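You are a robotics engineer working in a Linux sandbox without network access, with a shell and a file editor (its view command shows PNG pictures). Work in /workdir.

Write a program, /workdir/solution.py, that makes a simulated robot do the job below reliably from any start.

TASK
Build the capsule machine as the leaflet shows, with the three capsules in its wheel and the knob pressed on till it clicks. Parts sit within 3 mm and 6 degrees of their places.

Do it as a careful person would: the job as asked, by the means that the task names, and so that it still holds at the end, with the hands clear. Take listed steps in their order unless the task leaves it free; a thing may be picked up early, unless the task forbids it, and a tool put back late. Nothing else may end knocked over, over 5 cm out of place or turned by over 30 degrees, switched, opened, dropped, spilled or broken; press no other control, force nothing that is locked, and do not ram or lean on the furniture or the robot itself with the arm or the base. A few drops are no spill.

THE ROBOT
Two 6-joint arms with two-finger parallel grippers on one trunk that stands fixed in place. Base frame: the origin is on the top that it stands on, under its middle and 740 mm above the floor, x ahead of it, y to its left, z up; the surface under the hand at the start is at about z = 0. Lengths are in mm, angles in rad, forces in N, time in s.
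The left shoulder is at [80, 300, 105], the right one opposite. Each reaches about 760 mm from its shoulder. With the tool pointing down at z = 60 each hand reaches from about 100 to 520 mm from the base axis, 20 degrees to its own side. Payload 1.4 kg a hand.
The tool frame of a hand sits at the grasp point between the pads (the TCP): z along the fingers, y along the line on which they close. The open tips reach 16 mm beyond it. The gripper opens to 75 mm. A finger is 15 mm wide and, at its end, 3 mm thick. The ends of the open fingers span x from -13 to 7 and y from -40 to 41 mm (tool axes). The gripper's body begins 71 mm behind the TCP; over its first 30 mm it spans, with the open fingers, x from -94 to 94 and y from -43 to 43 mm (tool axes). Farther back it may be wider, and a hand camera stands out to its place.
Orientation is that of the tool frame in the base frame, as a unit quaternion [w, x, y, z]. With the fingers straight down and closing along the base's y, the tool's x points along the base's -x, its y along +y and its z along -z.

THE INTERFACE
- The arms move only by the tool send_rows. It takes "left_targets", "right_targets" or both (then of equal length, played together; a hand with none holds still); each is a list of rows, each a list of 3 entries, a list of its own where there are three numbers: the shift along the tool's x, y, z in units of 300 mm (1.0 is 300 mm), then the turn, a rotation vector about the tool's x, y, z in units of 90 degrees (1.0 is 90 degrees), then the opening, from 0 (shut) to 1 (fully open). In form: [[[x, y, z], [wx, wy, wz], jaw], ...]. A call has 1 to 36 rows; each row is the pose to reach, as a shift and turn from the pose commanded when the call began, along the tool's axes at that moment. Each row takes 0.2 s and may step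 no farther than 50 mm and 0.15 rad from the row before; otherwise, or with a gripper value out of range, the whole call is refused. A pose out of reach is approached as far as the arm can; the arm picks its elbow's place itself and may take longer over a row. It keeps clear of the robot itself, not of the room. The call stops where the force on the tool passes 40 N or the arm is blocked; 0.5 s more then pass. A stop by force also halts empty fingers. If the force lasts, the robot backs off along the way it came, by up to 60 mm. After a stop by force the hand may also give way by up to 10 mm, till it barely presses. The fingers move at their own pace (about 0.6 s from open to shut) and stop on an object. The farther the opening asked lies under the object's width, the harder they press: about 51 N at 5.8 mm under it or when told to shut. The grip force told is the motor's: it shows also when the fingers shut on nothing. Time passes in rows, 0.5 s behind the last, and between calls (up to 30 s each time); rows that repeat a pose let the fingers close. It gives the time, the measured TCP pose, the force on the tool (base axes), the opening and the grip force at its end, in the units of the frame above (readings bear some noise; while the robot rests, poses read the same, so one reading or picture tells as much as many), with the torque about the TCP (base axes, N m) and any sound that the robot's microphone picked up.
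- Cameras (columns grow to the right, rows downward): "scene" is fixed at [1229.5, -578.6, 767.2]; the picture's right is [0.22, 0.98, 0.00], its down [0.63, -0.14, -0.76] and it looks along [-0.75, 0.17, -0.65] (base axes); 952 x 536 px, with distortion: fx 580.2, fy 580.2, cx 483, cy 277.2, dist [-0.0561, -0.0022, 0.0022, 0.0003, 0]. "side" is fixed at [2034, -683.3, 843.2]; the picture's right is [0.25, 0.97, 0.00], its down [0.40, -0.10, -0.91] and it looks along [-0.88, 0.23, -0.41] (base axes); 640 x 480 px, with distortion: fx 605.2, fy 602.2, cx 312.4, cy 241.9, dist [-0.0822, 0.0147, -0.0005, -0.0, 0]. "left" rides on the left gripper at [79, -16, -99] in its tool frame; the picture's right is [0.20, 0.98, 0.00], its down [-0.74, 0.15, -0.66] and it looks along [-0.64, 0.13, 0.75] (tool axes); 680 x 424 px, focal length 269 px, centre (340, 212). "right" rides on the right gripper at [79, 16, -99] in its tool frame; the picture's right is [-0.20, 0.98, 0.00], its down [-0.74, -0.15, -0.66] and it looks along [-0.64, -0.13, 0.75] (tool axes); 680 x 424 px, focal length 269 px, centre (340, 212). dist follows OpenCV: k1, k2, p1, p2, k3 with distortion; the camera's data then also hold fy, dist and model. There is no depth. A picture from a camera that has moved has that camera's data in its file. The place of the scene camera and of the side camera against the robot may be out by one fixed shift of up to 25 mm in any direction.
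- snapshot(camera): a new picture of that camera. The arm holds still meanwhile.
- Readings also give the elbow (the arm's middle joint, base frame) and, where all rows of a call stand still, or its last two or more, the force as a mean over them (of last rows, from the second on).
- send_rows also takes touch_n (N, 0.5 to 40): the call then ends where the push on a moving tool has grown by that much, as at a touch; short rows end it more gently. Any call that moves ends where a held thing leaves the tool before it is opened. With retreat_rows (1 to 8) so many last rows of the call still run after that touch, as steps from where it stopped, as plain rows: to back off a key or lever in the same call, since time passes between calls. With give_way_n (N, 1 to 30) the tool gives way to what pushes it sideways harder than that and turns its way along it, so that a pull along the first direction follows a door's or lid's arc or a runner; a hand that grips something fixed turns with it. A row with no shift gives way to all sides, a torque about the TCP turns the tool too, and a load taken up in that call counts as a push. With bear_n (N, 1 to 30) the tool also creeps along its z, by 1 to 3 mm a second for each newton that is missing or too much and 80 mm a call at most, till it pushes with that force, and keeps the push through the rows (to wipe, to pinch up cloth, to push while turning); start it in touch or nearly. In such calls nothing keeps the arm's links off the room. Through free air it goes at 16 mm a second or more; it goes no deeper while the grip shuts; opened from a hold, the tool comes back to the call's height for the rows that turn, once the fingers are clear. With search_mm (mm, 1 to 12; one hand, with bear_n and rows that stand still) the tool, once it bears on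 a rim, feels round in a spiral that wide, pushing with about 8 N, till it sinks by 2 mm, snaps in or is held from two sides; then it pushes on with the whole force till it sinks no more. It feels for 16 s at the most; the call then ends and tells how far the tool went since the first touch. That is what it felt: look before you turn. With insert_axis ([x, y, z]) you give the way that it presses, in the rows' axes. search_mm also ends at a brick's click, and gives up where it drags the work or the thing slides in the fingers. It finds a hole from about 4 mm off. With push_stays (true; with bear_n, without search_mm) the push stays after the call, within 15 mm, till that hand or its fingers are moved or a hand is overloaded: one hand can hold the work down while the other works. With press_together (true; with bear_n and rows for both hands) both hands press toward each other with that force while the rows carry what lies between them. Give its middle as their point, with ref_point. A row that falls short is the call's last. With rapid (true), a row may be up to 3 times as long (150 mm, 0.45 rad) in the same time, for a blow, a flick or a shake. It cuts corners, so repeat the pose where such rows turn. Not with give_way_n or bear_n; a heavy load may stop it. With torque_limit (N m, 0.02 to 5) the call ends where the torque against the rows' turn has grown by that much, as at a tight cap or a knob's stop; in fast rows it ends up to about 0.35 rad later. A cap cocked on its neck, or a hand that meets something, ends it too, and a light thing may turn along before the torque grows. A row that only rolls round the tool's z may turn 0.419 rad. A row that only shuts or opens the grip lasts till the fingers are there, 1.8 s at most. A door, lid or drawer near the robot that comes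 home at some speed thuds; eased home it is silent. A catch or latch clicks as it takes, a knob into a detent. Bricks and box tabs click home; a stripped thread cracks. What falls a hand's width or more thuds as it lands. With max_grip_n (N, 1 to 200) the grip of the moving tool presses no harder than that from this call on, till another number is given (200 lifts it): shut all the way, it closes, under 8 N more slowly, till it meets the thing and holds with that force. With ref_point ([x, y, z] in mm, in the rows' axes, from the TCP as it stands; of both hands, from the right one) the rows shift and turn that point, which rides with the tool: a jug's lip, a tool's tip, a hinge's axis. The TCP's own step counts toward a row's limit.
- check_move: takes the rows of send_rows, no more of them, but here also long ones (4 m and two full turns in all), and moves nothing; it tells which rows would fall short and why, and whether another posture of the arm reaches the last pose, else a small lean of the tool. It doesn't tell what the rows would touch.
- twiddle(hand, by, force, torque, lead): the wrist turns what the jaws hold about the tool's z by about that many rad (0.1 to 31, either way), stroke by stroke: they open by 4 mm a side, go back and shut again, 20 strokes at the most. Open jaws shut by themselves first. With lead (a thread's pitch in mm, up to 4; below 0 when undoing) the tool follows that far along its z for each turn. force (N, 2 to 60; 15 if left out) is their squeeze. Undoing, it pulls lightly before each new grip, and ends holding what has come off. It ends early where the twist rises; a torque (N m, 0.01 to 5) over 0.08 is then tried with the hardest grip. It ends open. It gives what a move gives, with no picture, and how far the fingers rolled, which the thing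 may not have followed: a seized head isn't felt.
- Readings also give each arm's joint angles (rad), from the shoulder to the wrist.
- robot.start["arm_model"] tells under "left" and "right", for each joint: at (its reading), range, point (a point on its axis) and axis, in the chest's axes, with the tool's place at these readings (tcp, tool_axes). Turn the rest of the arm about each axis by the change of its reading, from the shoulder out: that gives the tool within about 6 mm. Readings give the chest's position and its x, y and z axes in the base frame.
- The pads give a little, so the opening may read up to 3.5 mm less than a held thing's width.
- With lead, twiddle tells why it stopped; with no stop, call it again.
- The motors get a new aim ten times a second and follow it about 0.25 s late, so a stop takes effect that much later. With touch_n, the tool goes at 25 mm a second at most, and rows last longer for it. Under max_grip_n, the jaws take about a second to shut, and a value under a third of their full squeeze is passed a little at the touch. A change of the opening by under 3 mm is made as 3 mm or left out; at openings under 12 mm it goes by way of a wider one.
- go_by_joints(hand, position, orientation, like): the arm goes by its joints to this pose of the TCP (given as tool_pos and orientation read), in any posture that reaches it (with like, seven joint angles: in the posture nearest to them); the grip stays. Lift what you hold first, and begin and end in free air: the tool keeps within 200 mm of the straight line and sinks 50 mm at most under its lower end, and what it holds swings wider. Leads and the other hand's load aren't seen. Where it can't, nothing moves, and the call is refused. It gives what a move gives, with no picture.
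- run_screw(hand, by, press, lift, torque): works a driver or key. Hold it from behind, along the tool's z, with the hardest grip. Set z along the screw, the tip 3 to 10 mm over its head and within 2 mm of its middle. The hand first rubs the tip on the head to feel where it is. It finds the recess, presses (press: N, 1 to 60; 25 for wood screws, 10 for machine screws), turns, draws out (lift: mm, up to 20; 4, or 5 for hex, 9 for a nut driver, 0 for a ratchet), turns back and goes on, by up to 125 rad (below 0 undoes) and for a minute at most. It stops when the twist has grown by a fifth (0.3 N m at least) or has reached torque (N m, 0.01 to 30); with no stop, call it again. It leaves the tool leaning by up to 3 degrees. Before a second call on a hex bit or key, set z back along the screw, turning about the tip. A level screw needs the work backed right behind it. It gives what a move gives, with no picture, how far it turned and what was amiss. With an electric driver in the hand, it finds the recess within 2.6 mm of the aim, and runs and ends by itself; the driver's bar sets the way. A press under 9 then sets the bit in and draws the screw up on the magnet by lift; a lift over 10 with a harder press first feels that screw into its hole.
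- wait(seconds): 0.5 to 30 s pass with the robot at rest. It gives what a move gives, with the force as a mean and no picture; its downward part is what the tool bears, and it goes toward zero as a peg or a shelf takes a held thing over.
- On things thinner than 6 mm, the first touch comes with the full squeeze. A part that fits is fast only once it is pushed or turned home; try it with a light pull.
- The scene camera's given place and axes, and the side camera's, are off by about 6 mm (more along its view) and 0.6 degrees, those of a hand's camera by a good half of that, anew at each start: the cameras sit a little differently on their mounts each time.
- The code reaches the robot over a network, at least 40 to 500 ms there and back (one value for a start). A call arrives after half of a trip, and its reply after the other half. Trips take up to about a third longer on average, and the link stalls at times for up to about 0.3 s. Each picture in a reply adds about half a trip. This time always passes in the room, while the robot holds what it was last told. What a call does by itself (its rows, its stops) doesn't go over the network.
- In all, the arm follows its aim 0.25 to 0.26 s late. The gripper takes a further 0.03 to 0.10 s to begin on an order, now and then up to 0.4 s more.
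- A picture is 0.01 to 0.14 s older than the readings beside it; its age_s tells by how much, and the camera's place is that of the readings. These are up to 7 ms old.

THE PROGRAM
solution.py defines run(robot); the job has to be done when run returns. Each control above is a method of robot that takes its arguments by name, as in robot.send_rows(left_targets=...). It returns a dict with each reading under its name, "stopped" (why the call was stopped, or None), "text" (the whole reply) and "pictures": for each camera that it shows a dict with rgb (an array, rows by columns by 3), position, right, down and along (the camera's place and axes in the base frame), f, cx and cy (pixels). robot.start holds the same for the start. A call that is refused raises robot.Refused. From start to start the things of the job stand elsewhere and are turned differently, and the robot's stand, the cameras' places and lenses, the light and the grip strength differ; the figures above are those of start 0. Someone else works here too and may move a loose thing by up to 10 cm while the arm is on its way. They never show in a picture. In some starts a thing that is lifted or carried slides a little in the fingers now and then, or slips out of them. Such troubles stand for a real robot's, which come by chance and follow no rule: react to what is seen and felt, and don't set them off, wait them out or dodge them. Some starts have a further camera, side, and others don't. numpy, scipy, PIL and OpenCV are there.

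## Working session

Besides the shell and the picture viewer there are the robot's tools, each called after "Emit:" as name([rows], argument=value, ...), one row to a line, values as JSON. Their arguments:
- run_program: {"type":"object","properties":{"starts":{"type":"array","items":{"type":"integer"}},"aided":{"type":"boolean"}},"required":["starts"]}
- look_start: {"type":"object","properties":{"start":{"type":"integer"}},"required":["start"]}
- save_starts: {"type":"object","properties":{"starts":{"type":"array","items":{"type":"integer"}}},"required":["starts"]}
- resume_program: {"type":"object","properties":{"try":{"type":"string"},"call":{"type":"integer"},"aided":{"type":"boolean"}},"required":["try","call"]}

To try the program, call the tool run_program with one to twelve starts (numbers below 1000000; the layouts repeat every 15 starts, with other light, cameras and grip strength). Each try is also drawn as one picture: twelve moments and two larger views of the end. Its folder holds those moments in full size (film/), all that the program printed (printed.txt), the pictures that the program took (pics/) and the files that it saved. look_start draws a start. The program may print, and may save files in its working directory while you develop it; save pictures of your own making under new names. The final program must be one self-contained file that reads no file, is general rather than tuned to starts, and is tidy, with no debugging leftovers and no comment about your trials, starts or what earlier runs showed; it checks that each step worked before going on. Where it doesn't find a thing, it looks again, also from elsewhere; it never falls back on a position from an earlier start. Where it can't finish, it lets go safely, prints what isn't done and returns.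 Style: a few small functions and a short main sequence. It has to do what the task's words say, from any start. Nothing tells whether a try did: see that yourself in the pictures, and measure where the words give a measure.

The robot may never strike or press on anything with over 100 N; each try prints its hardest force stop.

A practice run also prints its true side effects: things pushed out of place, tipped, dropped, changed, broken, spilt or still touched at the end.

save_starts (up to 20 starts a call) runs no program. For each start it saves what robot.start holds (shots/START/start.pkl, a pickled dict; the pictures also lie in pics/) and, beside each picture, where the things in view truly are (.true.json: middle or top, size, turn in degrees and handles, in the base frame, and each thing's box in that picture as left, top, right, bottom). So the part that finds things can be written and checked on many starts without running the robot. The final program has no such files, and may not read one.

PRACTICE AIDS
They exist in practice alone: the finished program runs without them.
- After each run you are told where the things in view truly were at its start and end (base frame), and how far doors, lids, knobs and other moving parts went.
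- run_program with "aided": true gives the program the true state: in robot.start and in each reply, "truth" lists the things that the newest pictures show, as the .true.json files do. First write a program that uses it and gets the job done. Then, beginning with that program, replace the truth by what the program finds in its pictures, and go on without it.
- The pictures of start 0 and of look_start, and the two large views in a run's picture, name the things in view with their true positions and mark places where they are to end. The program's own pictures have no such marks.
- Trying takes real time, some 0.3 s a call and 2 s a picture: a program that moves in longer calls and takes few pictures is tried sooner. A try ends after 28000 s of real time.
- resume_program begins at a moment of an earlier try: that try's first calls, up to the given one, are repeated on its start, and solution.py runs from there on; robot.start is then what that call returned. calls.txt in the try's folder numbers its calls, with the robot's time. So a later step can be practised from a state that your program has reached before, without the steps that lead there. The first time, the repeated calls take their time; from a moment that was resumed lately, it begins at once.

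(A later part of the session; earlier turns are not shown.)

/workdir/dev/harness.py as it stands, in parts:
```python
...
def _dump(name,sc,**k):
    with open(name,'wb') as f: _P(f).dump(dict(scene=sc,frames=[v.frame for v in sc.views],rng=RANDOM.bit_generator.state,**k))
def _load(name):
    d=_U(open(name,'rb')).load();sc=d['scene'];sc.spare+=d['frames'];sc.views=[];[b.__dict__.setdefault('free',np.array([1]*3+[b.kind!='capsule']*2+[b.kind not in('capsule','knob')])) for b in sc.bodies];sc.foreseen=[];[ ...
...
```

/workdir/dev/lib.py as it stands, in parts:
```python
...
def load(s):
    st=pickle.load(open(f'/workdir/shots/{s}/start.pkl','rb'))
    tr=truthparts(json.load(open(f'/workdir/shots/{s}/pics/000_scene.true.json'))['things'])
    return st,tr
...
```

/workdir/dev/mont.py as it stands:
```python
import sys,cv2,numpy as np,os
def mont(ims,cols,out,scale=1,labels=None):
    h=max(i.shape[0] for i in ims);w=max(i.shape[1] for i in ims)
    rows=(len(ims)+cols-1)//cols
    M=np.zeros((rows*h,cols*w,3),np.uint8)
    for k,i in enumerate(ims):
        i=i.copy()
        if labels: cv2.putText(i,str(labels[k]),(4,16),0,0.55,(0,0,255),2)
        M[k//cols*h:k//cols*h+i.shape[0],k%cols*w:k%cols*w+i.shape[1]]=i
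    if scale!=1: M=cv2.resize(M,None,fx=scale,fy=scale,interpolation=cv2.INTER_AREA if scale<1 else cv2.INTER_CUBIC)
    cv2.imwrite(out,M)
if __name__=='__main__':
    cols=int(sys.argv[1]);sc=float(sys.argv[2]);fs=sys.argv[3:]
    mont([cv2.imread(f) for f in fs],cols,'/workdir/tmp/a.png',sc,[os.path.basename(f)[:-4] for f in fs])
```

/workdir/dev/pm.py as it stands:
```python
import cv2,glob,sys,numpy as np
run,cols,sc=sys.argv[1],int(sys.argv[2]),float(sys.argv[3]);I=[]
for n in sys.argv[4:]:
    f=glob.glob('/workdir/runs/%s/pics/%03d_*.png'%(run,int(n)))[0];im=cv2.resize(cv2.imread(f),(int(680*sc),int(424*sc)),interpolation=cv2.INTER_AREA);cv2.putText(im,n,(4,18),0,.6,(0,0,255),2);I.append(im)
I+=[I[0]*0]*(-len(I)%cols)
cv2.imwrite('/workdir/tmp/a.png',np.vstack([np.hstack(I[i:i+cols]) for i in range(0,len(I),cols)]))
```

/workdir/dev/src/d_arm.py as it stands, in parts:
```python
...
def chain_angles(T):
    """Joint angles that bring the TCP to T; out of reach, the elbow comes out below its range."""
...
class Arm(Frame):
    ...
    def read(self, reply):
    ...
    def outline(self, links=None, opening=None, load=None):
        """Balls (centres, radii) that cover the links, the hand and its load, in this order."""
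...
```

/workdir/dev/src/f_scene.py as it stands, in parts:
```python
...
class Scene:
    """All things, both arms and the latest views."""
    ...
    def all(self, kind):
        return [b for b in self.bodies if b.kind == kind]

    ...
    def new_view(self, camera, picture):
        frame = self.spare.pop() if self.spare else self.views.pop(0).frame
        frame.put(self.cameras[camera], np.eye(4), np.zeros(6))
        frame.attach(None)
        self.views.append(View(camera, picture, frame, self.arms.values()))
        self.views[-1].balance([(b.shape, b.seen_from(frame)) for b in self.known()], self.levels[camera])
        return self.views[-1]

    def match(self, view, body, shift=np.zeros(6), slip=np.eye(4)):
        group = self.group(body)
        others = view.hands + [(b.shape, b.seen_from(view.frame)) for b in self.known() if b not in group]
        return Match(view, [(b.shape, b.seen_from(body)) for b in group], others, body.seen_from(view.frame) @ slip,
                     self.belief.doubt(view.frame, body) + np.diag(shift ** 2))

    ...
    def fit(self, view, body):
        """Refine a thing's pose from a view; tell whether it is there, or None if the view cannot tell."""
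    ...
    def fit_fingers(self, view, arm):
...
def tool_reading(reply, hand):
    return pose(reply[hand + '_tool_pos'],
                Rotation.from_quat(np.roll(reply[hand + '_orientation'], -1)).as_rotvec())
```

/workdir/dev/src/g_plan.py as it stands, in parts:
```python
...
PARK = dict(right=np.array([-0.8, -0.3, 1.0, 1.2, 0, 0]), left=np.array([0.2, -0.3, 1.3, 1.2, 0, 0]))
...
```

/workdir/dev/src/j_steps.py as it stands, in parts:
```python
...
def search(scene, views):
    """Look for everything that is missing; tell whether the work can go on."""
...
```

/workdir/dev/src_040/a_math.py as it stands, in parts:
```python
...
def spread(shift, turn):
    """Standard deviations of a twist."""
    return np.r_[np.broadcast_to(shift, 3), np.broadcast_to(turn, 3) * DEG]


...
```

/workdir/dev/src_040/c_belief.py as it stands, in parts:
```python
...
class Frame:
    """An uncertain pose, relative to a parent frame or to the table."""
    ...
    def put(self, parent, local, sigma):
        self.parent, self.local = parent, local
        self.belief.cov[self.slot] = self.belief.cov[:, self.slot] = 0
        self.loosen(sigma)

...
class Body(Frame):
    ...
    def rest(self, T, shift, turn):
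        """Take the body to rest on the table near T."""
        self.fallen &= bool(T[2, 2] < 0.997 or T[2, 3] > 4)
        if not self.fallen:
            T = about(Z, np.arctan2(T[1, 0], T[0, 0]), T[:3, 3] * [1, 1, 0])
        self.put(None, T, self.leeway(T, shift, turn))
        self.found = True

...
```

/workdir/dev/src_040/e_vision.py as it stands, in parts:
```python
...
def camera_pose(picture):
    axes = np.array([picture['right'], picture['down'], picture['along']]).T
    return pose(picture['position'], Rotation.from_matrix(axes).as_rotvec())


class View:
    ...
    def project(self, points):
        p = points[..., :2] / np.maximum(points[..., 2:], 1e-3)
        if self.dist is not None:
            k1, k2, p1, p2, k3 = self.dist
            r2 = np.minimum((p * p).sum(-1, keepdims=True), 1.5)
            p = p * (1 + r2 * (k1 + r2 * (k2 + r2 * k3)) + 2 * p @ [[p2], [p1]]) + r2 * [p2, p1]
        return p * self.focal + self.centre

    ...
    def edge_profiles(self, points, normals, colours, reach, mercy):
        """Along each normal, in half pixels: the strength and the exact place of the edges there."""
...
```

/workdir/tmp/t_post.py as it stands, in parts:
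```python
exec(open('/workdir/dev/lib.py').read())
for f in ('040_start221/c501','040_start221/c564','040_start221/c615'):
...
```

View /workdir/tmp/b.png

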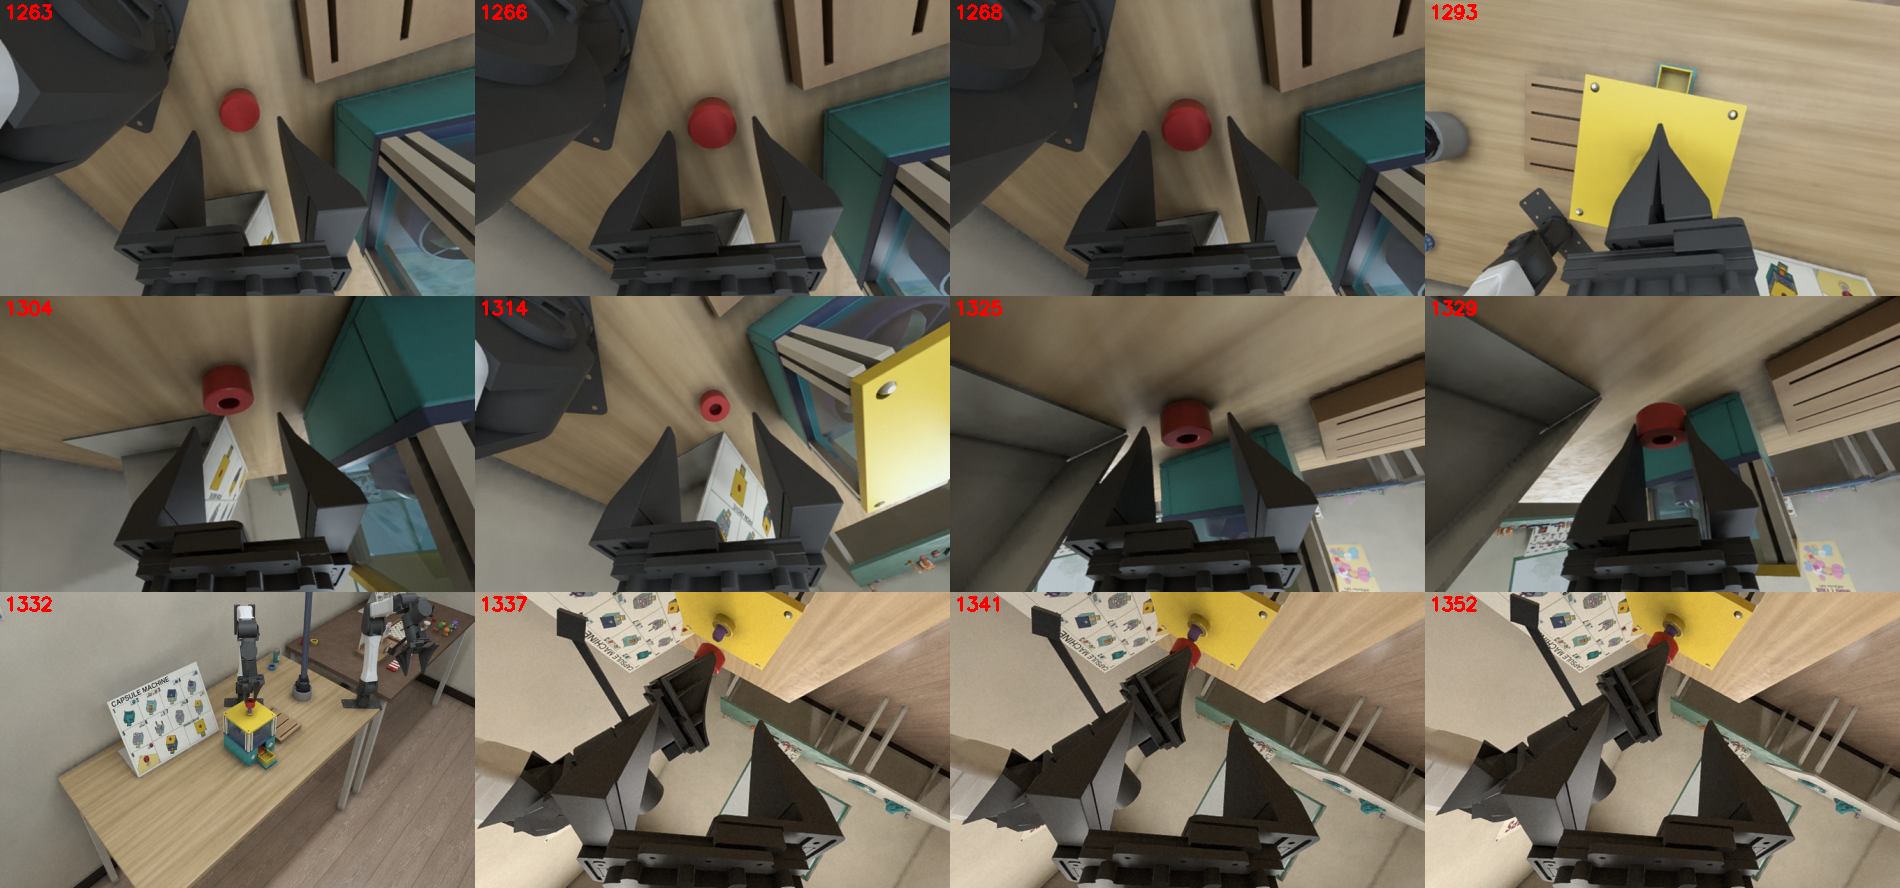

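View /workdir/runs/062_start259/film.png

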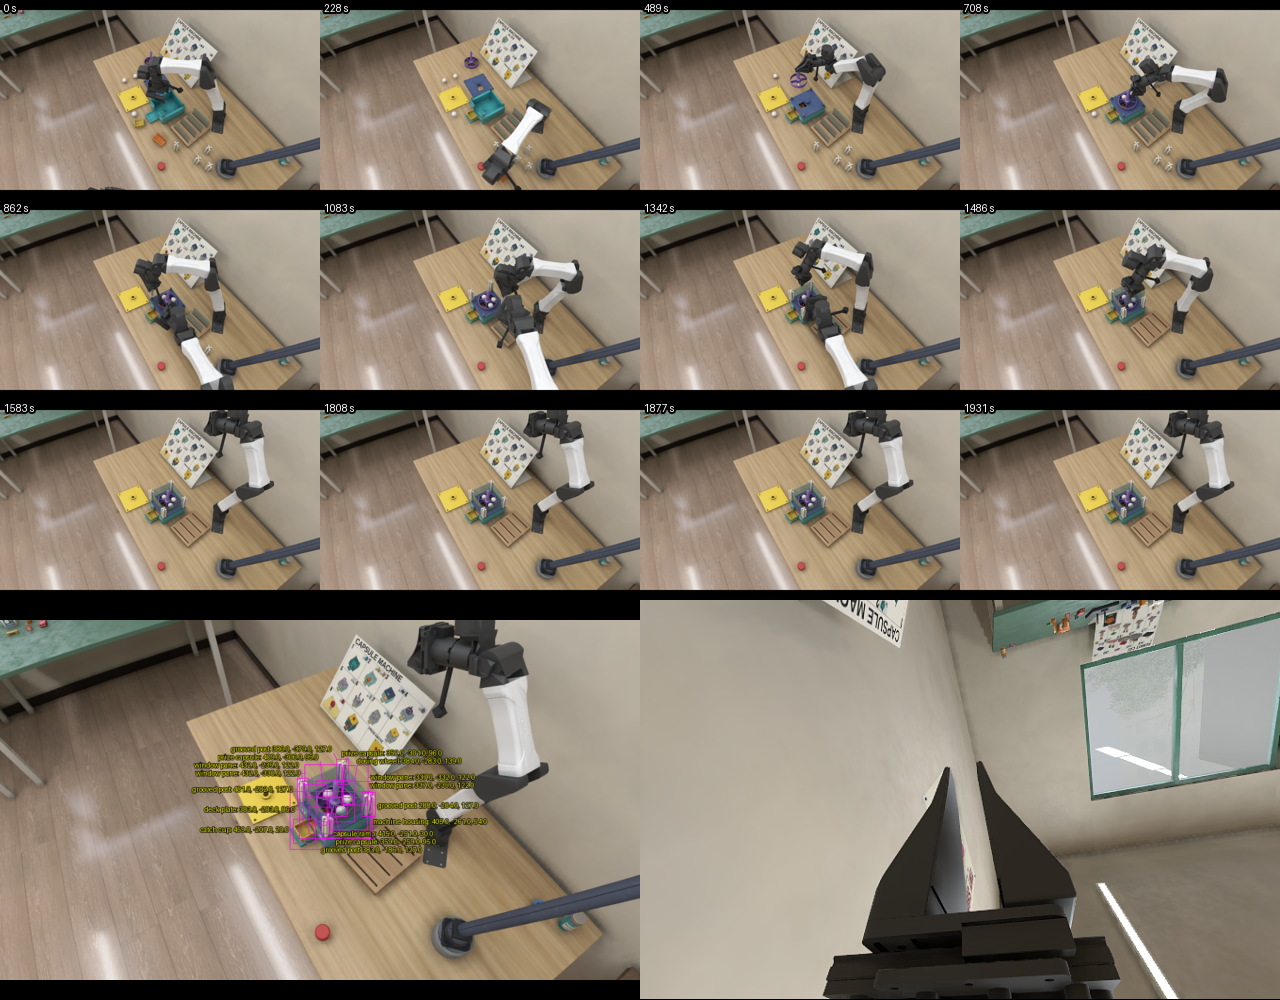

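```bash
cd /workdir; ls runs/062_start257/pics | grep png | sort -n | tail -42 | tr '\n' ' '; python dev/pm.py 062_start259 3 0.9 1048 1049 1054 1055 1057 1060 1063 1072 1076; cp tmp/a.png tmp/c.png; grep -n snapshot runs/062_start259/calls.txt | tail -48 | awk '{print $1,$2}' | cut -d: -f2 | tr '\n' ';'
```

```text
1207_right.png 1211_right.png 1214_scene.png 1217_scene.png 1218_right.png 1219_left.png 1225_right.png 1226_left.png 1230_right.png 1231_left.png 1233_right.png 1234_left.png 1249_right.png 1250_left.png 1255_right.png 1256_scene.png 1263_right.png 1269_right.png 1273_right.png 1276_right.png 1285_right.png 1288_scene.png 1289_right.png 1293_scene.png 1295_scene.png 1296_right.png 1300_scene.png 1302_scene.png 1303_right.png 1307_scene.png 1309_scene.png 1310_right.png 1314_scene.png 1316_scene.png 1317_right.png 1321_scene.png 1323_scene.png 1324_right.png 1327_right.png 1330_right.png 1336_right.png 1341_right.png 990 1501.4;991 1501.9;992 1502.3;996 1506.2;997 1506.7;1011 1523.5;1012 1524.2;1017 1529.6;1018 1530.2;1020 1536.2;1023 1543.2;1026 1554.7;1034 1582.7;1035 1583.2;1038 1592.4;1040 1597.6;1042 1603.1;1044 1610.1;1046 1617.3;1049 1626.1;1052 1636.3;1055 1647.1;1057 1652.1;1060 1661.5;1065 1678.6;1068 1689.8;1070 1696.4;1073 1703.9;1076 1713.6;1079 1723.3;1084 1746.0;1089 1767.0;1094 1787.3;1100 1807.8;1101 1808.4;1104 1817.0;1107 1826.3;1113 1841.4;1114 1842.0;1117 1850.4;1120 1859.5;1126 1877.0;1127 1877.6;1130 1886.6;1133 1894.8;1139 1911.0;1140 1911.6;1143 1920.6;
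```

View /workdir/tmp/c.png

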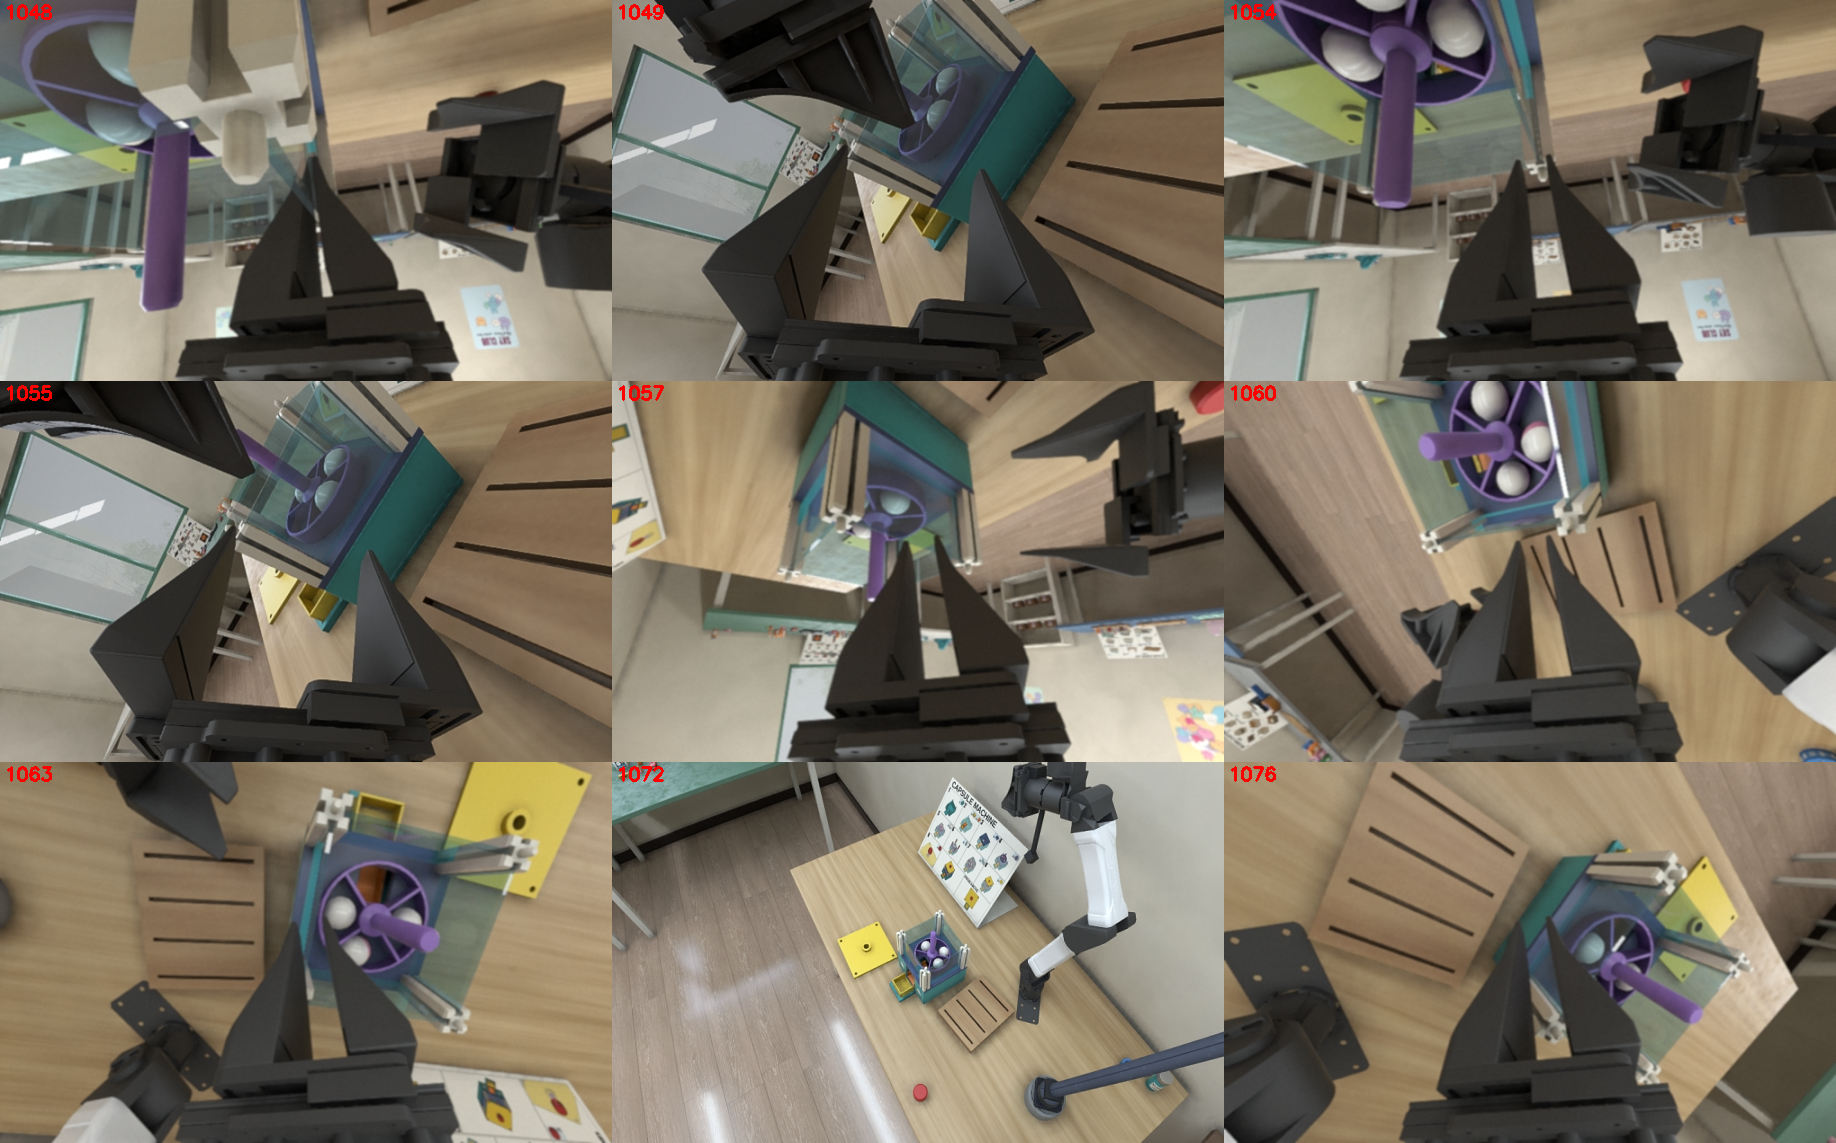

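```bash
cd /workdir; python dev/pm.py 062_start257 2 1.2 1288 1289 1293 1256; cat runs/062_start257/pics/1288_scene.json; cat runs/062_start257/pics/1289_right.json; cat dev/src/c_belief.py; sed -n 75,184p dev/src/d_arm.py
```

```text
{"position": [106.9, 747.0, 978.0], "right": [-0.9626, -0.2709, 0.0], "down": [-0.1778, 0.632, -0.7543], "along": [0.2043, -0.7261, -0.6565], "f": 670.1, "cx": 483.0, "cy": 277.2, "fy": 670.1, "dist": [-0.0561, -0.0022, 0.0022, 0.0003, 0], "model": "radial", "age_s": 0.1}{"position": [262.5, -197.0, 259.1], "right": [0.6427, 0.7602, 0.0955], "down": [0.0249, -0.1452, 0.9891], "along": [0.7658, -0.6333, -0.1122], "f": 268.9, "cx": 340.0, "cy": 212.0, "age_s": 0.107}

# ---------------------------------------------------------------- what is known, and how well

class Belief:
    """The joint covariance of the errors of all frames."""

    def __init__(self):
        self.cov, self.frames = np.zeros((0, 0)), []

    def enrol(self, frame, size):
        n = len(self.cov)
        self.cov = np.pad(self.cov, (0, size))
        self.frames.append(frame)
        return slice(n, n + size)

    def doubt(self, a, b):
        """Covariance of the pose of b as seen from a, in the axes of b."""
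        H = b.jacobian_from(a)
        return H @ self.cov @ H.T

    def observe(self, a, b, seen, information, pull):
        """Take in that b lies at `seen` from a; `pull` is the gradient that is left at that pose."""
        soften = inv(np.eye(6) + information @ np.diag(spread(0.25, 0.15) ** 2))
        information, pull, moved = soften @ information, soften @ pull, np.zeros(len(self.cov))
        for _ in range(2):
            H = b.jacobian_from(a)
            gain = self.cov @ H.T @ inv(np.eye(6) + information @ H @ self.cov @ H.T)
            step = gain @ (information @ (twist(inv(b.seen_from(a)) @ seen) + H @ moved) + pull) - moved
            for frame in self.frames:
                frame.correct(step[frame.slot])
            moved += step
        self.cov -= gain @ information @ (H @ self.cov)
        self.cov = (self.cov + self.cov.T) / 2


class Frame:
    """An uncertain pose, relative to a parent frame or to the table."""

    def __init__(self, belief, parent=None, local=np.eye(4), sigma=np.zeros(6)):
        self.belief, self.slot = belief, belief.enrol(self, len(sigma))
        self.put(parent, local, sigma)

    def put(self, parent, local, sigma):
        self.parent, self.local = parent, local
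        self.belief.cov[self.slot] = self.belief.cov[:, self.slot] = 0
        self.loosen(sigma)

    def loosen(self, sigma):
        self.belief.cov[self.slot, self.slot] += np.diag(sigma ** 2)

    def attach(self, parent):
        """Change the parent, keeping the pose and all that is known about it."""
        H, cov = self.jacobian_from(parent), self.belief.cov
        self.parent, self.local = parent, self.seen_from(parent)
        cov[self.slot] = H @ cov
        cov[:, self.slot] = cov @ H.T

    def correct(self, step):
        self.local = self.local @ untwist(step)

    @property
    def world(self):
        return self.parent.world @ self.local if self.parent else self.local

    def seen_from(self, other):
        return inv(other.world) @ self.world if other else self.world

    def basis(self):
        return np.eye(6)

    def jacobian_from(self, other):
        J = np.zeros((6, len(self.belief.cov)))
        if self.parent:
            J = adjoint(inv(self.local)) @ self.parent.jacobian_from(None)
        J[:, self.slot] += self.basis()
        return J - adjoint(other.seen_from(self)) @ other.jacobian_from(None) if other else J


class Body(Frame):
    def __init__(self, belief, kind, shape=None):
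        super().__init__(belief)
        self.kind, self.shape = kind, shape or SHAPES[kind]
        self.found, self.fallen, self.lost_at, self.seat, self.fetches = False, False, None, None, 0
        self.tried = []
        self.free = np.array([1] * 3 + [kind != 'capsule'] * 2 + [kind not in ('capsule', 'knob')])

    @property
    def known(self):
        return self.found and getattr(self.parent, 'known', True)

    def turn(self, motion):
        """Move the body's axes by a known amount, such as one of its symmetries."""
        A, cov = adjoint(inv(motion)), self.belief.cov
        self.local, cov[self.slot] = self.local @ motion, A @ cov[self.slot]
        cov[:, self.slot] = cov[:, self.slot] @ A.T

    def jiggle(self, shift, turn):
        """Allow for small motions between the pads; a pane stays in their plane."""
        self.loosen(spread(shift, turn) * ([1, 0.25] * 3 if self.kind == 'pane' else self.free))

    def leeway(self, T, shift, turn):
        """How far the body can be off when it rests near T; once it has fallen it may lie askew."""
        level = spread([shift, shift, 4 * self.fallen], [6 * self.fallen] * 2 + [turn]).reshape(2, 3)
        return self.free * np.sqrt(level ** 2 @ T[:3, :3] ** 2).ravel()

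    def rest(self, T, shift, turn):
        """Take the body to rest on the table near T."""
        self.fallen &= bool(T[2, 2] < 0.997 or T[2, 3] > 4)
        if not self.fallen:
            T = about(Z, np.arctan2(T[1, 0], T[0, 0]), T[:3, 3] * [1, 1, 0])
        self.put(None, T, self.leeway(T, shift, turn))
        self.found = True

    def lose(self):
        self.found, self.fallen, self.lost_at = False, self.kind != 'rack', self.world[:3, 3] * [1, 1, 0]
TRUNK = np.vstack([balls((0, 0, 0), (0, 0, 30), 57, 2), balls((-5, 0, 100), (-195, 0, 600), 22, 18)] + [
    part for y in (-300, 300) for part in (balls((48, y, 0), (48, y, 71), 74, 3), balls((60, y, 110), (60, y, 135), 40, 2))])


def hand_balls(opening, side):
    finger = FINGER_BALLS + [0, opening / 2, 0, 0]
    return np.vstack([PALM_BALLS * [1, side, 1, 1], finger, finger * [1, -1, 1, 1]])


class Arm(Frame):
    """The flange as the joints place it. Its state is the error of the joints' readings: a fixed part,
    a part that grows with the load, and a part that changes as the joints move."""

    def __init__(self, belief, hand):
        self.hand, self.side = hand, 1 if hand == 'right' else -1
        self.home = pose((60, -300 * self.side, 105))
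        self.foot = Frame(belief, None, self.home, spread([7, 7, 3], 0.5))
        super().__init__(belief, self.foot, sigma=JOINT_DOUBT.ravel())
        self.tool = Frame(belief, self, sigma=spread(3, 1))
        self.eye = Frame(belief, self.tool)
        self.fingers = [Body(belief, 'finger', shape) for shape in FINGERS]
        self.errors, self.q, self.held = np.zeros((3, 6)), np.zeros(6), None
        self.command, self.jaw, self.claims = None, 75, []
        self.way, self.sag, self.extra = np.zeros((3, 6))
        self.band = np.array([0.3, 0.15, 0.85, 0.8, 0.55, 0.5]) * DEG

    def read(self, reply):
        angles, s = reply[self.hand + '_joint angles'], self.side
        q = np.array([s * angles[0], angles[1], angles[3], angles[4], s * (angles[5] - np.pi / 2), s * angles[6]])
        self.forget(np.exp(-np.abs(q - self.q) / 0.25 - norm(q - self.q) / 1.5))
        self.q, self.load = q, weight_torques(q)
        self.opening, self.force = reply[self.hand + '_opening'], np.array(reply[self.hand + '_ft_force'])
        self.correct(np.zeros(18))
        for finger, side in zip(self.fingers, (1, -1)):
            finger.parent, finger.local = self.tool, pose(side * self.opening / 2 * Y)

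    def forget(self, keep):
        rows, cov = slice(self.slot.stop - 6, self.slot.stop), self.belief.cov
        self.errors[2] *= keep
        cov[rows] *= np.reshape(keep, (-1, 1))
        cov[:, rows] *= keep
        cov[rows, rows] += np.diag((1 - keep ** 2) * JOINT_DOUBT[2] ** 2)

    def error(self, load):
        return self.errors[0] + self.errors[1] * load + self.errors[2]

    def correct(self, step):
        self.errors += step.reshape(3, 6)
        self.link_poses = chain(self.q + self.error(self.load))
        self.local = self.link_poses[6]

    def basis(self):
        links = inv(self.local) @ self.link_poses[:6]
        axes = np.einsum('jik,jk->ji', links[:, :3, :3], JOINT_AXES)
        J = np.c_[np.cross(links[:, :3, 3], axes), axes].T
        return np.c_[J, J * self.load, J]

    def friction(self, q):
        """How far each joint's command must lead to move it."""
        return self.band + np.abs(weight_torques(q)) * [0, 0.135 * DEG, 0, 0, 0, 0]

    def commands(self, path, push):
        """Commands that take the joints along a path, in spite of sag, friction, the load and a downward push."""
        at, commands = self.q, []
        caution = 0.25 * (np.abs(path[-1] - at).max() < 0.06)
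        for q, friction in zip(path, self.friction(path)):
            moves = np.abs(q - at) > DEAD_BAND
            way = np.where(moves, np.sign(q - at), self.way)
            self.extra = np.where(way == self.way, self.extra, -caution * way * friction)
            self.way, at = way, np.where(moves, q, at)
            commands.append(q + self.sag + way * friction + self.extra)
        links = chain(path)
        point = (links[:, 6] @ (self.held.local if self.held else np.eye(4)))[:, :3, 3]
        force = np.multiply.outer((PINCHES[self.held.kind].weight if self.held else 0) - push, Z)
        return np.clip(commands + joint_torques(links, point, force) / STIFFNESS, LOW - 0.03, HIGH + 0.035)

    def learn(self, start, goal):
        """Draw the lesson from how far a free move has missed its goal."""
        miss = np.clip(goal - self.q, -1.5 * DEG, 1.5 * DEG)
        moved = np.abs(self.q - start) > DEAD_BAND / 2
        lasting = 0.15 * moved * (self.extra + miss)
        self.extra += miss - 2 * lasting + 0.12 * self.way * self.friction(goal) * ~moved * (miss * self.way > DEAD_BAND)
        self.sag = np.clip(self.sag + lasting, -2 * DEG, 2 * DEG)
        self.band = np.clip(self.band + lasting * self.way, -0.3 * DEG, 2 * DEG)

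    def links(self, q):
        """Where the links and the tool truly are at these readings."""
        links = self.foot.local @ chain(q + self.error(weight_torques(q)))
        links[..., 6, :, :] = links[..., 6, :, :] @ self.tool.local
        return links

    def solve(self, T):
        """The readings at which the tool truly is at T."""
        q = chain_angles(inv(self.foot.local) @ T @ inv(self.tool.local))
        return np.where(q[..., 2:3] > 0.25, q - self.error(weight_torques(q - self.errors[0])), -9)

    def trunk_gap(self, q):
        """The gap between the hand and the robot's body, as the robot's own safeguard reckons it."""
        centres = carry(self.home @ chain(q)[..., 6, :, :], ENVELOPE[:, :3] * [1, self.side, 1])
        return (norm(centres[..., None, :] - TRUNK[:, :3], axis=-1) - ENVELOPE[:, 3:] - TRUNK[:, 3]).min((-1, -2))

    def outline(self, links=None, opening=None, load=None):
        """Balls (centres, radii) that cover the links, the hand and its load, in this order."""
        links = self.links(self.q) if links is None else links
        hand = hand_balls(self.opening if opening is None else opening, self.side)
        if load:
            hand = np.vstack([hand, np.pad(carry(load.local, load.shape.skin), ((0, 0), (0, 1)))])
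        sets = LINK_BALLS + [hand]
        centres = [carry(links[..., j, :, :], part[:, :3]) for j, part in zip((0, 1, 2, 3, 4, 6), sets)]
        return np.concatenate(centres, -2), np.vstack(sets)[:, 3]
```

View /workdir/tmp/a.png

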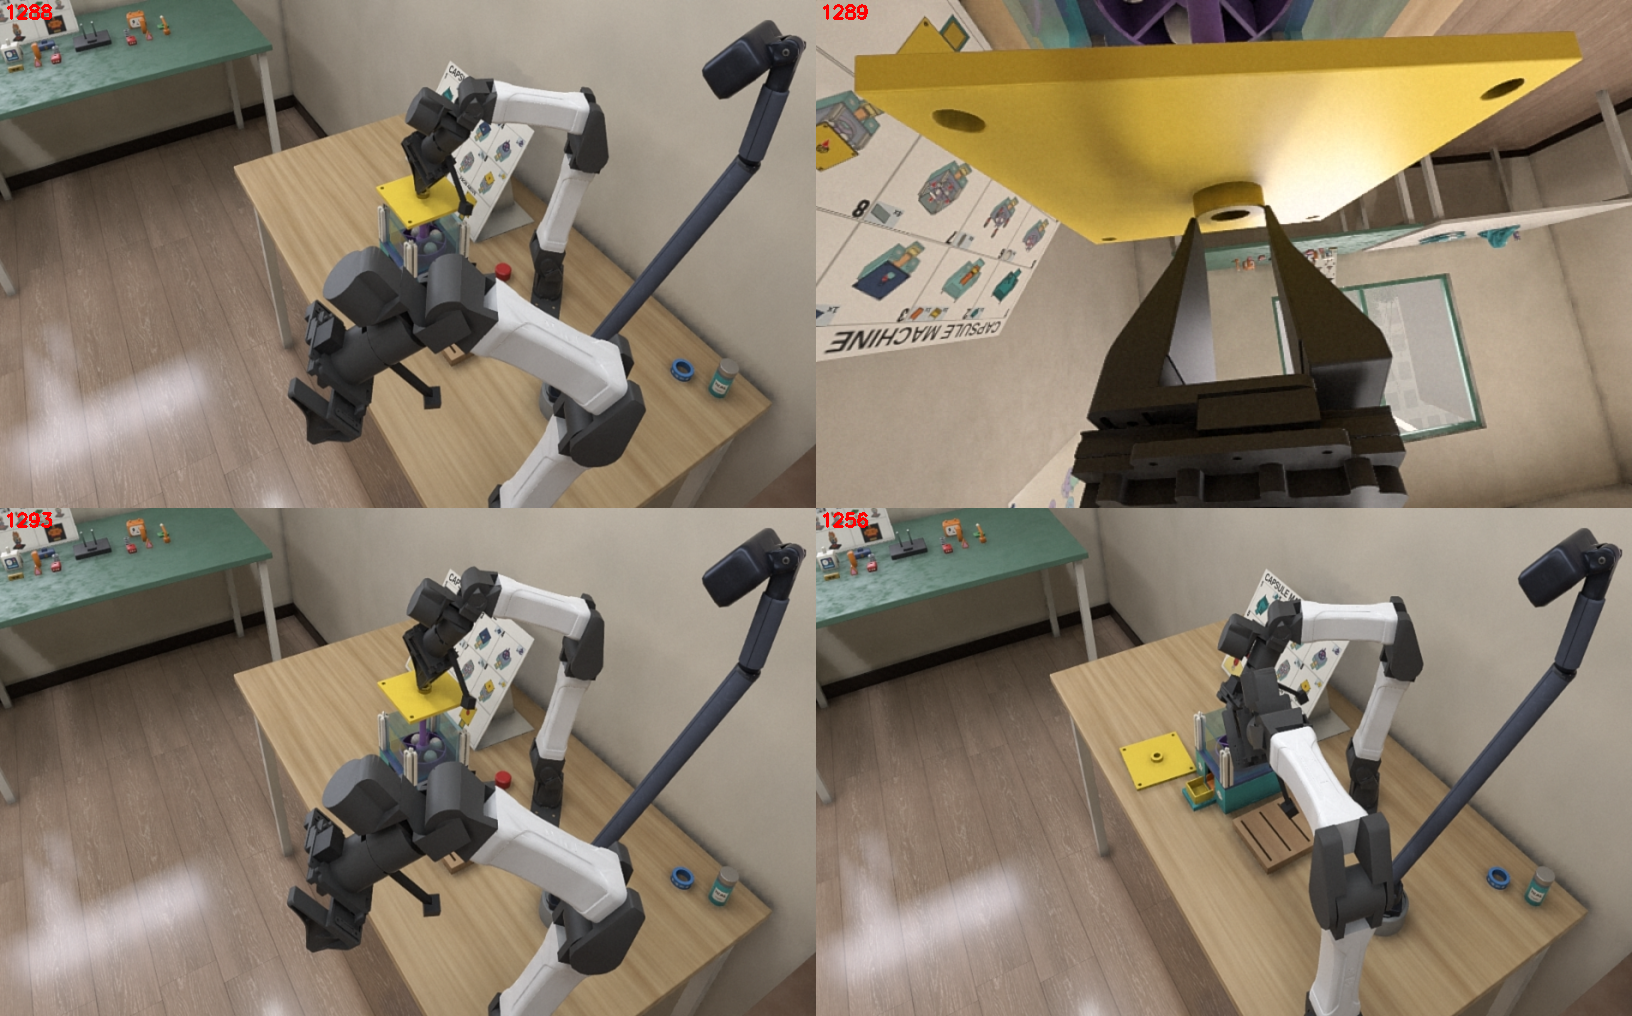

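Emit:
save_starts(starts=[257,259])

```text
shots/257: start.pkl, pics/000_scene.true.json, pics/000_right.true.json, pics/000_left.true.json, pics/000_side.true.json
shots/259: start.pkl, pics/000_scene.true.json, pics/000_right.true.json, pics/000_left.true.json, pics/000_side.true.json
```

```bash
cd /workdir; ls -d runs/*/ | wc -l; for d in runs/*/; do n=$(ls $d | grep -c "^v.*pkl"); [ $n -gt 0 ] && echo -n "$d:$n "; done; echo; cat > tmp/pc.py <<'E'
import glob,re
for f in sorted(glob.glob('runs/03[6-9]*/log.txt')+glob.glob('runs/040*/log.txt')):
    L=open(f).read().split('\n');out=[]
    for i,l in enumerate(L):
        if 'PLAN pane' in l: plan=l
        if 'RELEASE pane' in l and 'housing' in plan:
            s='';cam=''
            for m in L[i+1:]:
                if 'ADVANCE' in m or 'END' in m: break
                if '] view' in m: cam=m.split()[-1][0]
                r=re.search(r'fit v\d+ pane\d (\w+) q(\S+) n(\d+)',m)
                if r: s+='%s%s%s/%s '%(cam,dict(T='+',F='-',N='?')[r[1][0]],r[2][1:],r[3])
                if 'TROUBLE' in m: s+='TROUBLE '
            p=plan.split('housing')[1].split()
            out.append('(%d,%d) '%(round(float(p[0])/68),round(float(p[1])/68))+s)
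    print(f.split('/')[1],' | '.join(out))
E
python tmp/pc.py
```

```text
167
runs/036_start208/:416 runs/046_start222/:53 runs/060_start226/:150 
036_start196 (0,-1) r+.58/100  | (0,1) r+.80/66  | (1,0) r+.73/75  | (-1,0) r+.68/69 
036_start197 (0,1) r+.83/65  | (0,-1) r+.79/72  | (-1,0) r+.67/96  | (1,0) r+.69/71 
036_start200 (0,1) r+.81/66  | (-1,0) r+.65/101  | (1,0) r+.62/105  | (0,-1) r+.78/67 
036_start202 (0,-1) r+.72/67  | (1,0) r+.63/72  | (-1,0) r+.85/68  | (0,1) r+.83/73 
036_start203 (0,1) r+.82/65  | (1,0) r+.68/56  | (-1,0) r+.81/61  | (0,-1) l?.00/7 r+.75/63 
036_start204 (-1,0) r+.86/65  | (0,-1) r+.60/101  | (1,0) r+.66/70  | (0,1) r-.21/54 l+.78/29 
036_start205 (-1,0) r+.83/70  | (0,1) r+.81/66  | (0,-1) r?.47/107 l?.47/102 r+.52/96  | (1,0) r+.71/102 
036_start207 (0,-1) r+.73/72  | (-1,0) r+.84/66  | (0,1) r+.83/67  | (1,0) r?.48/104 l+.52/41 
036_start208 (0,1) r+.63/104  | (0,-1) l?.00/4 r+.82/31  | (-1,0) r+.82/69 
037_start186 
037_start196 
037_start202 
037_start207 (0,-1) r+.69/62  | (-1,0) r+.78/66  | (0,1) r+.84/69  | (1,0) r+.65/71 
038_start186 
040_start213 (-1,0) r+.63/87  | (0,1) r+.60/103  | (1,0) r+.54/105  | (0,-1) r+.76/47 
040_start219 (0,-1) l?.00/0 r+.75/45  | (0,1) r+.79/67  | (1,0) r+.47/109  | (-1,0) r+.81/66 
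040_start221 (0,1) r+.79/51  | (0,-1) r+.76/76  | (1,0) r+.77/64  | (-1,0) r?.48/62 l-.06/47 r?.20/38 r+.85/40 r+.75/48 
040_start222 (0,-1) r+.65/61  | (-1,0) r+.60/102  | (0,1) r+.64/93  | (1,0) r+.65/67 
040_start223 (0,-1) l?.00/2 r+.72/41  | (-1,0) r+.68/102  | (1,0) r+.53/105  | (0,1) r+.55/103 
040_start224 (-1,0) r+.64/103  | (0,-1) r+.59/96  | (0,1) r+.83/64  | (1,0) r+.56/107 
040_start226 (0,-1) r+.79/62  | (0,1) r+.72/58  | (1,0) r+.74/64  | (-1,0) r+.69/71 
040_start234 (-1,0) r+.77/59  | (0,1) r+.64/100  | (1,0) r+.52/105 l-.31/32 TROUBLE s+.81/20  | (0,-1) r+.51/99 
```

```bash
cd /workdir; cat > dev/recon.py <<'E'
exec(open('/workdir/dev/lib.py').read())
def pic(run,n):
    f=glob.glob('/workdir/runs/%s/pics/%03d_*.png'%(run,n))[0];p=json.load(open(f[:-3]+'json'));p['rgb']=cv2.imread(f)[...,::-1].copy();return f.split('_')[-1][:-4],p
def built(s,upto=7,wheel=0):
    st,tr=load(s);sc=Scene(st)
    sc.housing.rest([T for n,T in tr if n=='housing'][0],1,.3)
    P=[T for n,T in tr if n=='pane'];R=P[0].copy();R[:3,3]=np.mean([T[:3,3] for T in P],0)*[1,1,0];sc.rack.rest(R,2,1)
    for step in sc.steps[:upto]:
        for b,seat in zip(sc.all(step[0].kind),step):
            b.put(sc.housing,seat.place,b.free*spread(4 if b.kind=='capsule' else .5,.5));b.found=True;b.seat=seat
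    for a in sc.arms.values(): setq(a,PARK[a.hand],75)
    return st,sc
def setq(a,q,opening):
    s=a.side;a.read({a.hand+'_joint angles':[s*q[0],q[1],0,q[2],q[3],s*q[4]+np.pi/2,s*q[5]],a.hand+'_opening':opening,a.hand+'_ft_force':[0,0,0]})
def place(st,sc,cam,p,opening):
    if cam in sc.arms:
        a=sc.arms[cam];mount=inv(tool_reading(st,cam))@camera_pose(st['pictures'][cam])
        setq(a,chain_angles(inv(a.home)@camera_pose(p)@inv(mount)),opening)
def look(st,sc,cam,p,opening):
    place(st,sc,cam,p,opening);v=sc.new_view(cam,p);v.rgb=p['rgb']
    if cam in sc.arms: sc.fit_fingers(v,sc.arms[cam])
    return v
E
cat > tmp/r259.py <<'E'
exec(open('/workdir/dev/recon.py').read())
run='062_start259';st,sc=built(259)
ns=[1072,1073,1063,1060,1057,1076,1078,1080,1082,1084,1087,1090,1093,1095,1098,1103,1106,1108,1114,1117,1122,1127,1132,1143,1146,1156,1159,1169,1172,1182,1055,1054]
sc.spare+=[Frame(sc.belief) for _ in range(2)]
for rep in range(2):
  for n in ns:
    cam,p=pic(run,n)
    for a in sc.arms.values(): setq(a,PARK[a.hand],75)
    if n==1055: place(st,sc,*pic(run,1054),14)
    v=look(st,sc,cam,p,14 if cam=='right' else 75);ok=sc.fit(v,sc.housing);m=sc.match(v,sc.housing)
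    if rep:
        _dump('tmp/r259_%d.pkl'%n,sc)
        s=''
        for b in sc.all('pane'):
            m2=sc.match(v,b,spread([0,0,2],0));s+=' %.2f/%3d'%(m2.quality,m2.count)
        print(n,cam[0],ok,'%.2f/%d'%(m.quality,m.count),s)
E
time python tmp/r259.py; sed -n '/^def pane\|pane=/,+3p' dev/src/b_shapes.py
```

```text
1072 s True 0.65/243  0.41/ 44 0.52/ 46 0.88/ 23 0.87/ 24
1073 s True 0.65/243  0.41/ 44 0.52/ 46 0.88/ 23 0.87/ 24
1063 r True 0.54/149  0.79/ 49 0.32/ 84 0.49/ 46 0.75/ 52
1060 r False 0.49/185  0.65/ 61 0.83/ 44 0.53/ 71 0.00/  1
1057 r True 0.49/190  0.66/ 17 0.31/ 89 0.42/ 43 0.83/ 25
1076 r True 0.57/134  0.88/ 41 0.37/ 80 0.00/  0 0.79/ 25
1078 r True 0.54/132  0.57/106 0.47/ 82 0.63/ 19 0.82/ 37
1080 r True 0.53/138  0.80/ 48 0.40/ 61 0.52/ 26 0.81/ 45
1082 r False 0.48/248  0.00/  0 0.00/  0 0.45/ 16 0.72/ 46
1084 r True 0.51/142  0.50/ 88 0.74/ 89 0.51/ 20 0.56/ 75
1087 r None 0.00/0  0.00/  0 0.00/  0 0.00/  0 0.00/  0
1090 s True 0.65/243  0.41/ 44 0.52/ 46 0.89/ 22 0.86/ 24
1093 l None 0.00/0  0.00/  0 0.00/  0 0.00/  0 0.00/  0
1095 l True 0.60/177  0.00/  0 0.80/ 23 0.00/  0 0.00/  0
1098 l True 0.62/177  0.73/ 31 0.46/ 68 0.61/ 49 0.76/ 27
1103 r False 0.49/107  0.00/  7 0.00/  0 0.00/  0 0.00/ 10
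1106 r True 0.56/180  0.82/ 13 0.35/ 65 0.45/ 49 0.73/ 33
1108 r None 0.00/0  0.00/  0 0.00/  0 0.00/  0 0.00/  0
1114 r False 0.36/177  0.00/  0 0.00/  0 0.00/  9 0.00/  0
1117 r None 0.00/0  0.00/  0 0.00/  0 0.00/  0 0.00/  0
1122 l True 0.74/161  0.00/  0 0.00/  6 0.00/  0 0.00/  0
1127 r False 0.34/29  0.00/  0 0.50/ 21 0.00/  0 0.00/  0
1132 l True 0.75/28  0.00/  0 0.00/  0 0.00/  0 0.00/  0
1143 r True 0.60/176  0.78/ 42 0.39/105 0.70/ 45 0.81/ 30
1146 r False 0.43/159  0.81/ 41 0.40/103 0.60/ 31 0.68/ 26
1156 r True 0.56/138  0.79/ 36 0.41/ 82 0.63/ 40 0.00/  6
1159 r False 0.47/204  0.88/ 25 0.42/106 0.00/  0 0.00/  0
1169 r True 0.54/167  0.85/ 44 0.42/105 0.46/ 34 0.83/ 26
1172 r False 0.49/165  0.87/ 34 0.44/ 85 0.61/134 0.61/ 39
1182 r True 0.53/139  0.77/ 21 0.00/  0 0.53/ 92 0.81/ 37
1055 l True 0.67/165  0.00/ 11 0.43/107 0.83/ 30 0.41/ 29
1054 r True 0.58/127  0.74/ 40 0.44/107 0.00/ 10 0.75/ 38
    pane=Shape(('glass', box(-61, 61, -1.5, 1.5, 0, 83))),
    rack=Shape(('board', box(-75, 75, -92, 92, 0, 22.5), *[box(-63, 63, y - 2.6, y + 2.6, 10, 22.51) for y in SLOTS])),
    leaflet=leaflet_shape(),
    mast=Shape((None, lathe([(50, 0), (50, 40)])), (None, lathe([(45, 40), (28, 70), (24, 100)])),
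real	0m12.652s
user	0m11.034s
sys	0m0.304s
```

```bash
cd /workdir; cat > tmp/r259b.py <<'E'
exec(open('/workdir/dev/recon.py').read())
run='062_start259';st=load(259)[0];I=[]
for n in [1054,1055,1057,1063,1143,1084]:
    cam,p=pic(run,n);sc=_load('tmp/r259_%d.pkl'%n)['scene'];v=sc.new_view(cam,p);sc.fit_fingers(v,sc.arms[cam])
    b=sc.all('pane')[1];m=sc.match(v,b,spread([0,0,2],0))
    P,N,C=v.outline([(b.shape,m.pose)],m.others,700);s,pl=v.edge_profiles(P,N,C,5,.3);mass=(s*np.exp(-.5*(pl/.7)**2)).sum(1);q=mass/(mass+.1)
    px=v.project(P);c=px.mean(0);k=3
    im=cv2.resize(p['rgb'][...,::-1],None,fx=k,fy=k,interpolation=cv2.INTER_CUBIC)
    for (x,y),qq in list(zip((px+.5)*k,q))[::2]: cv2.circle(im,(int(x),int(y)),1,(0,255,0) if qq>.5 else (0,0,255),-1)
    im=np.pad(im,((400,400),(400,400),(0,0)));x,y=(c*k+400).astype(int);I.append(im[y-280:y+280,x-300:x+300])
cv2.imwrite('tmp/a.png',np.vstack([np.hstack(I[:3]),np.hstack(I[3:])]))
E
python tmp/r259b.py
```

```text
(no output)
```

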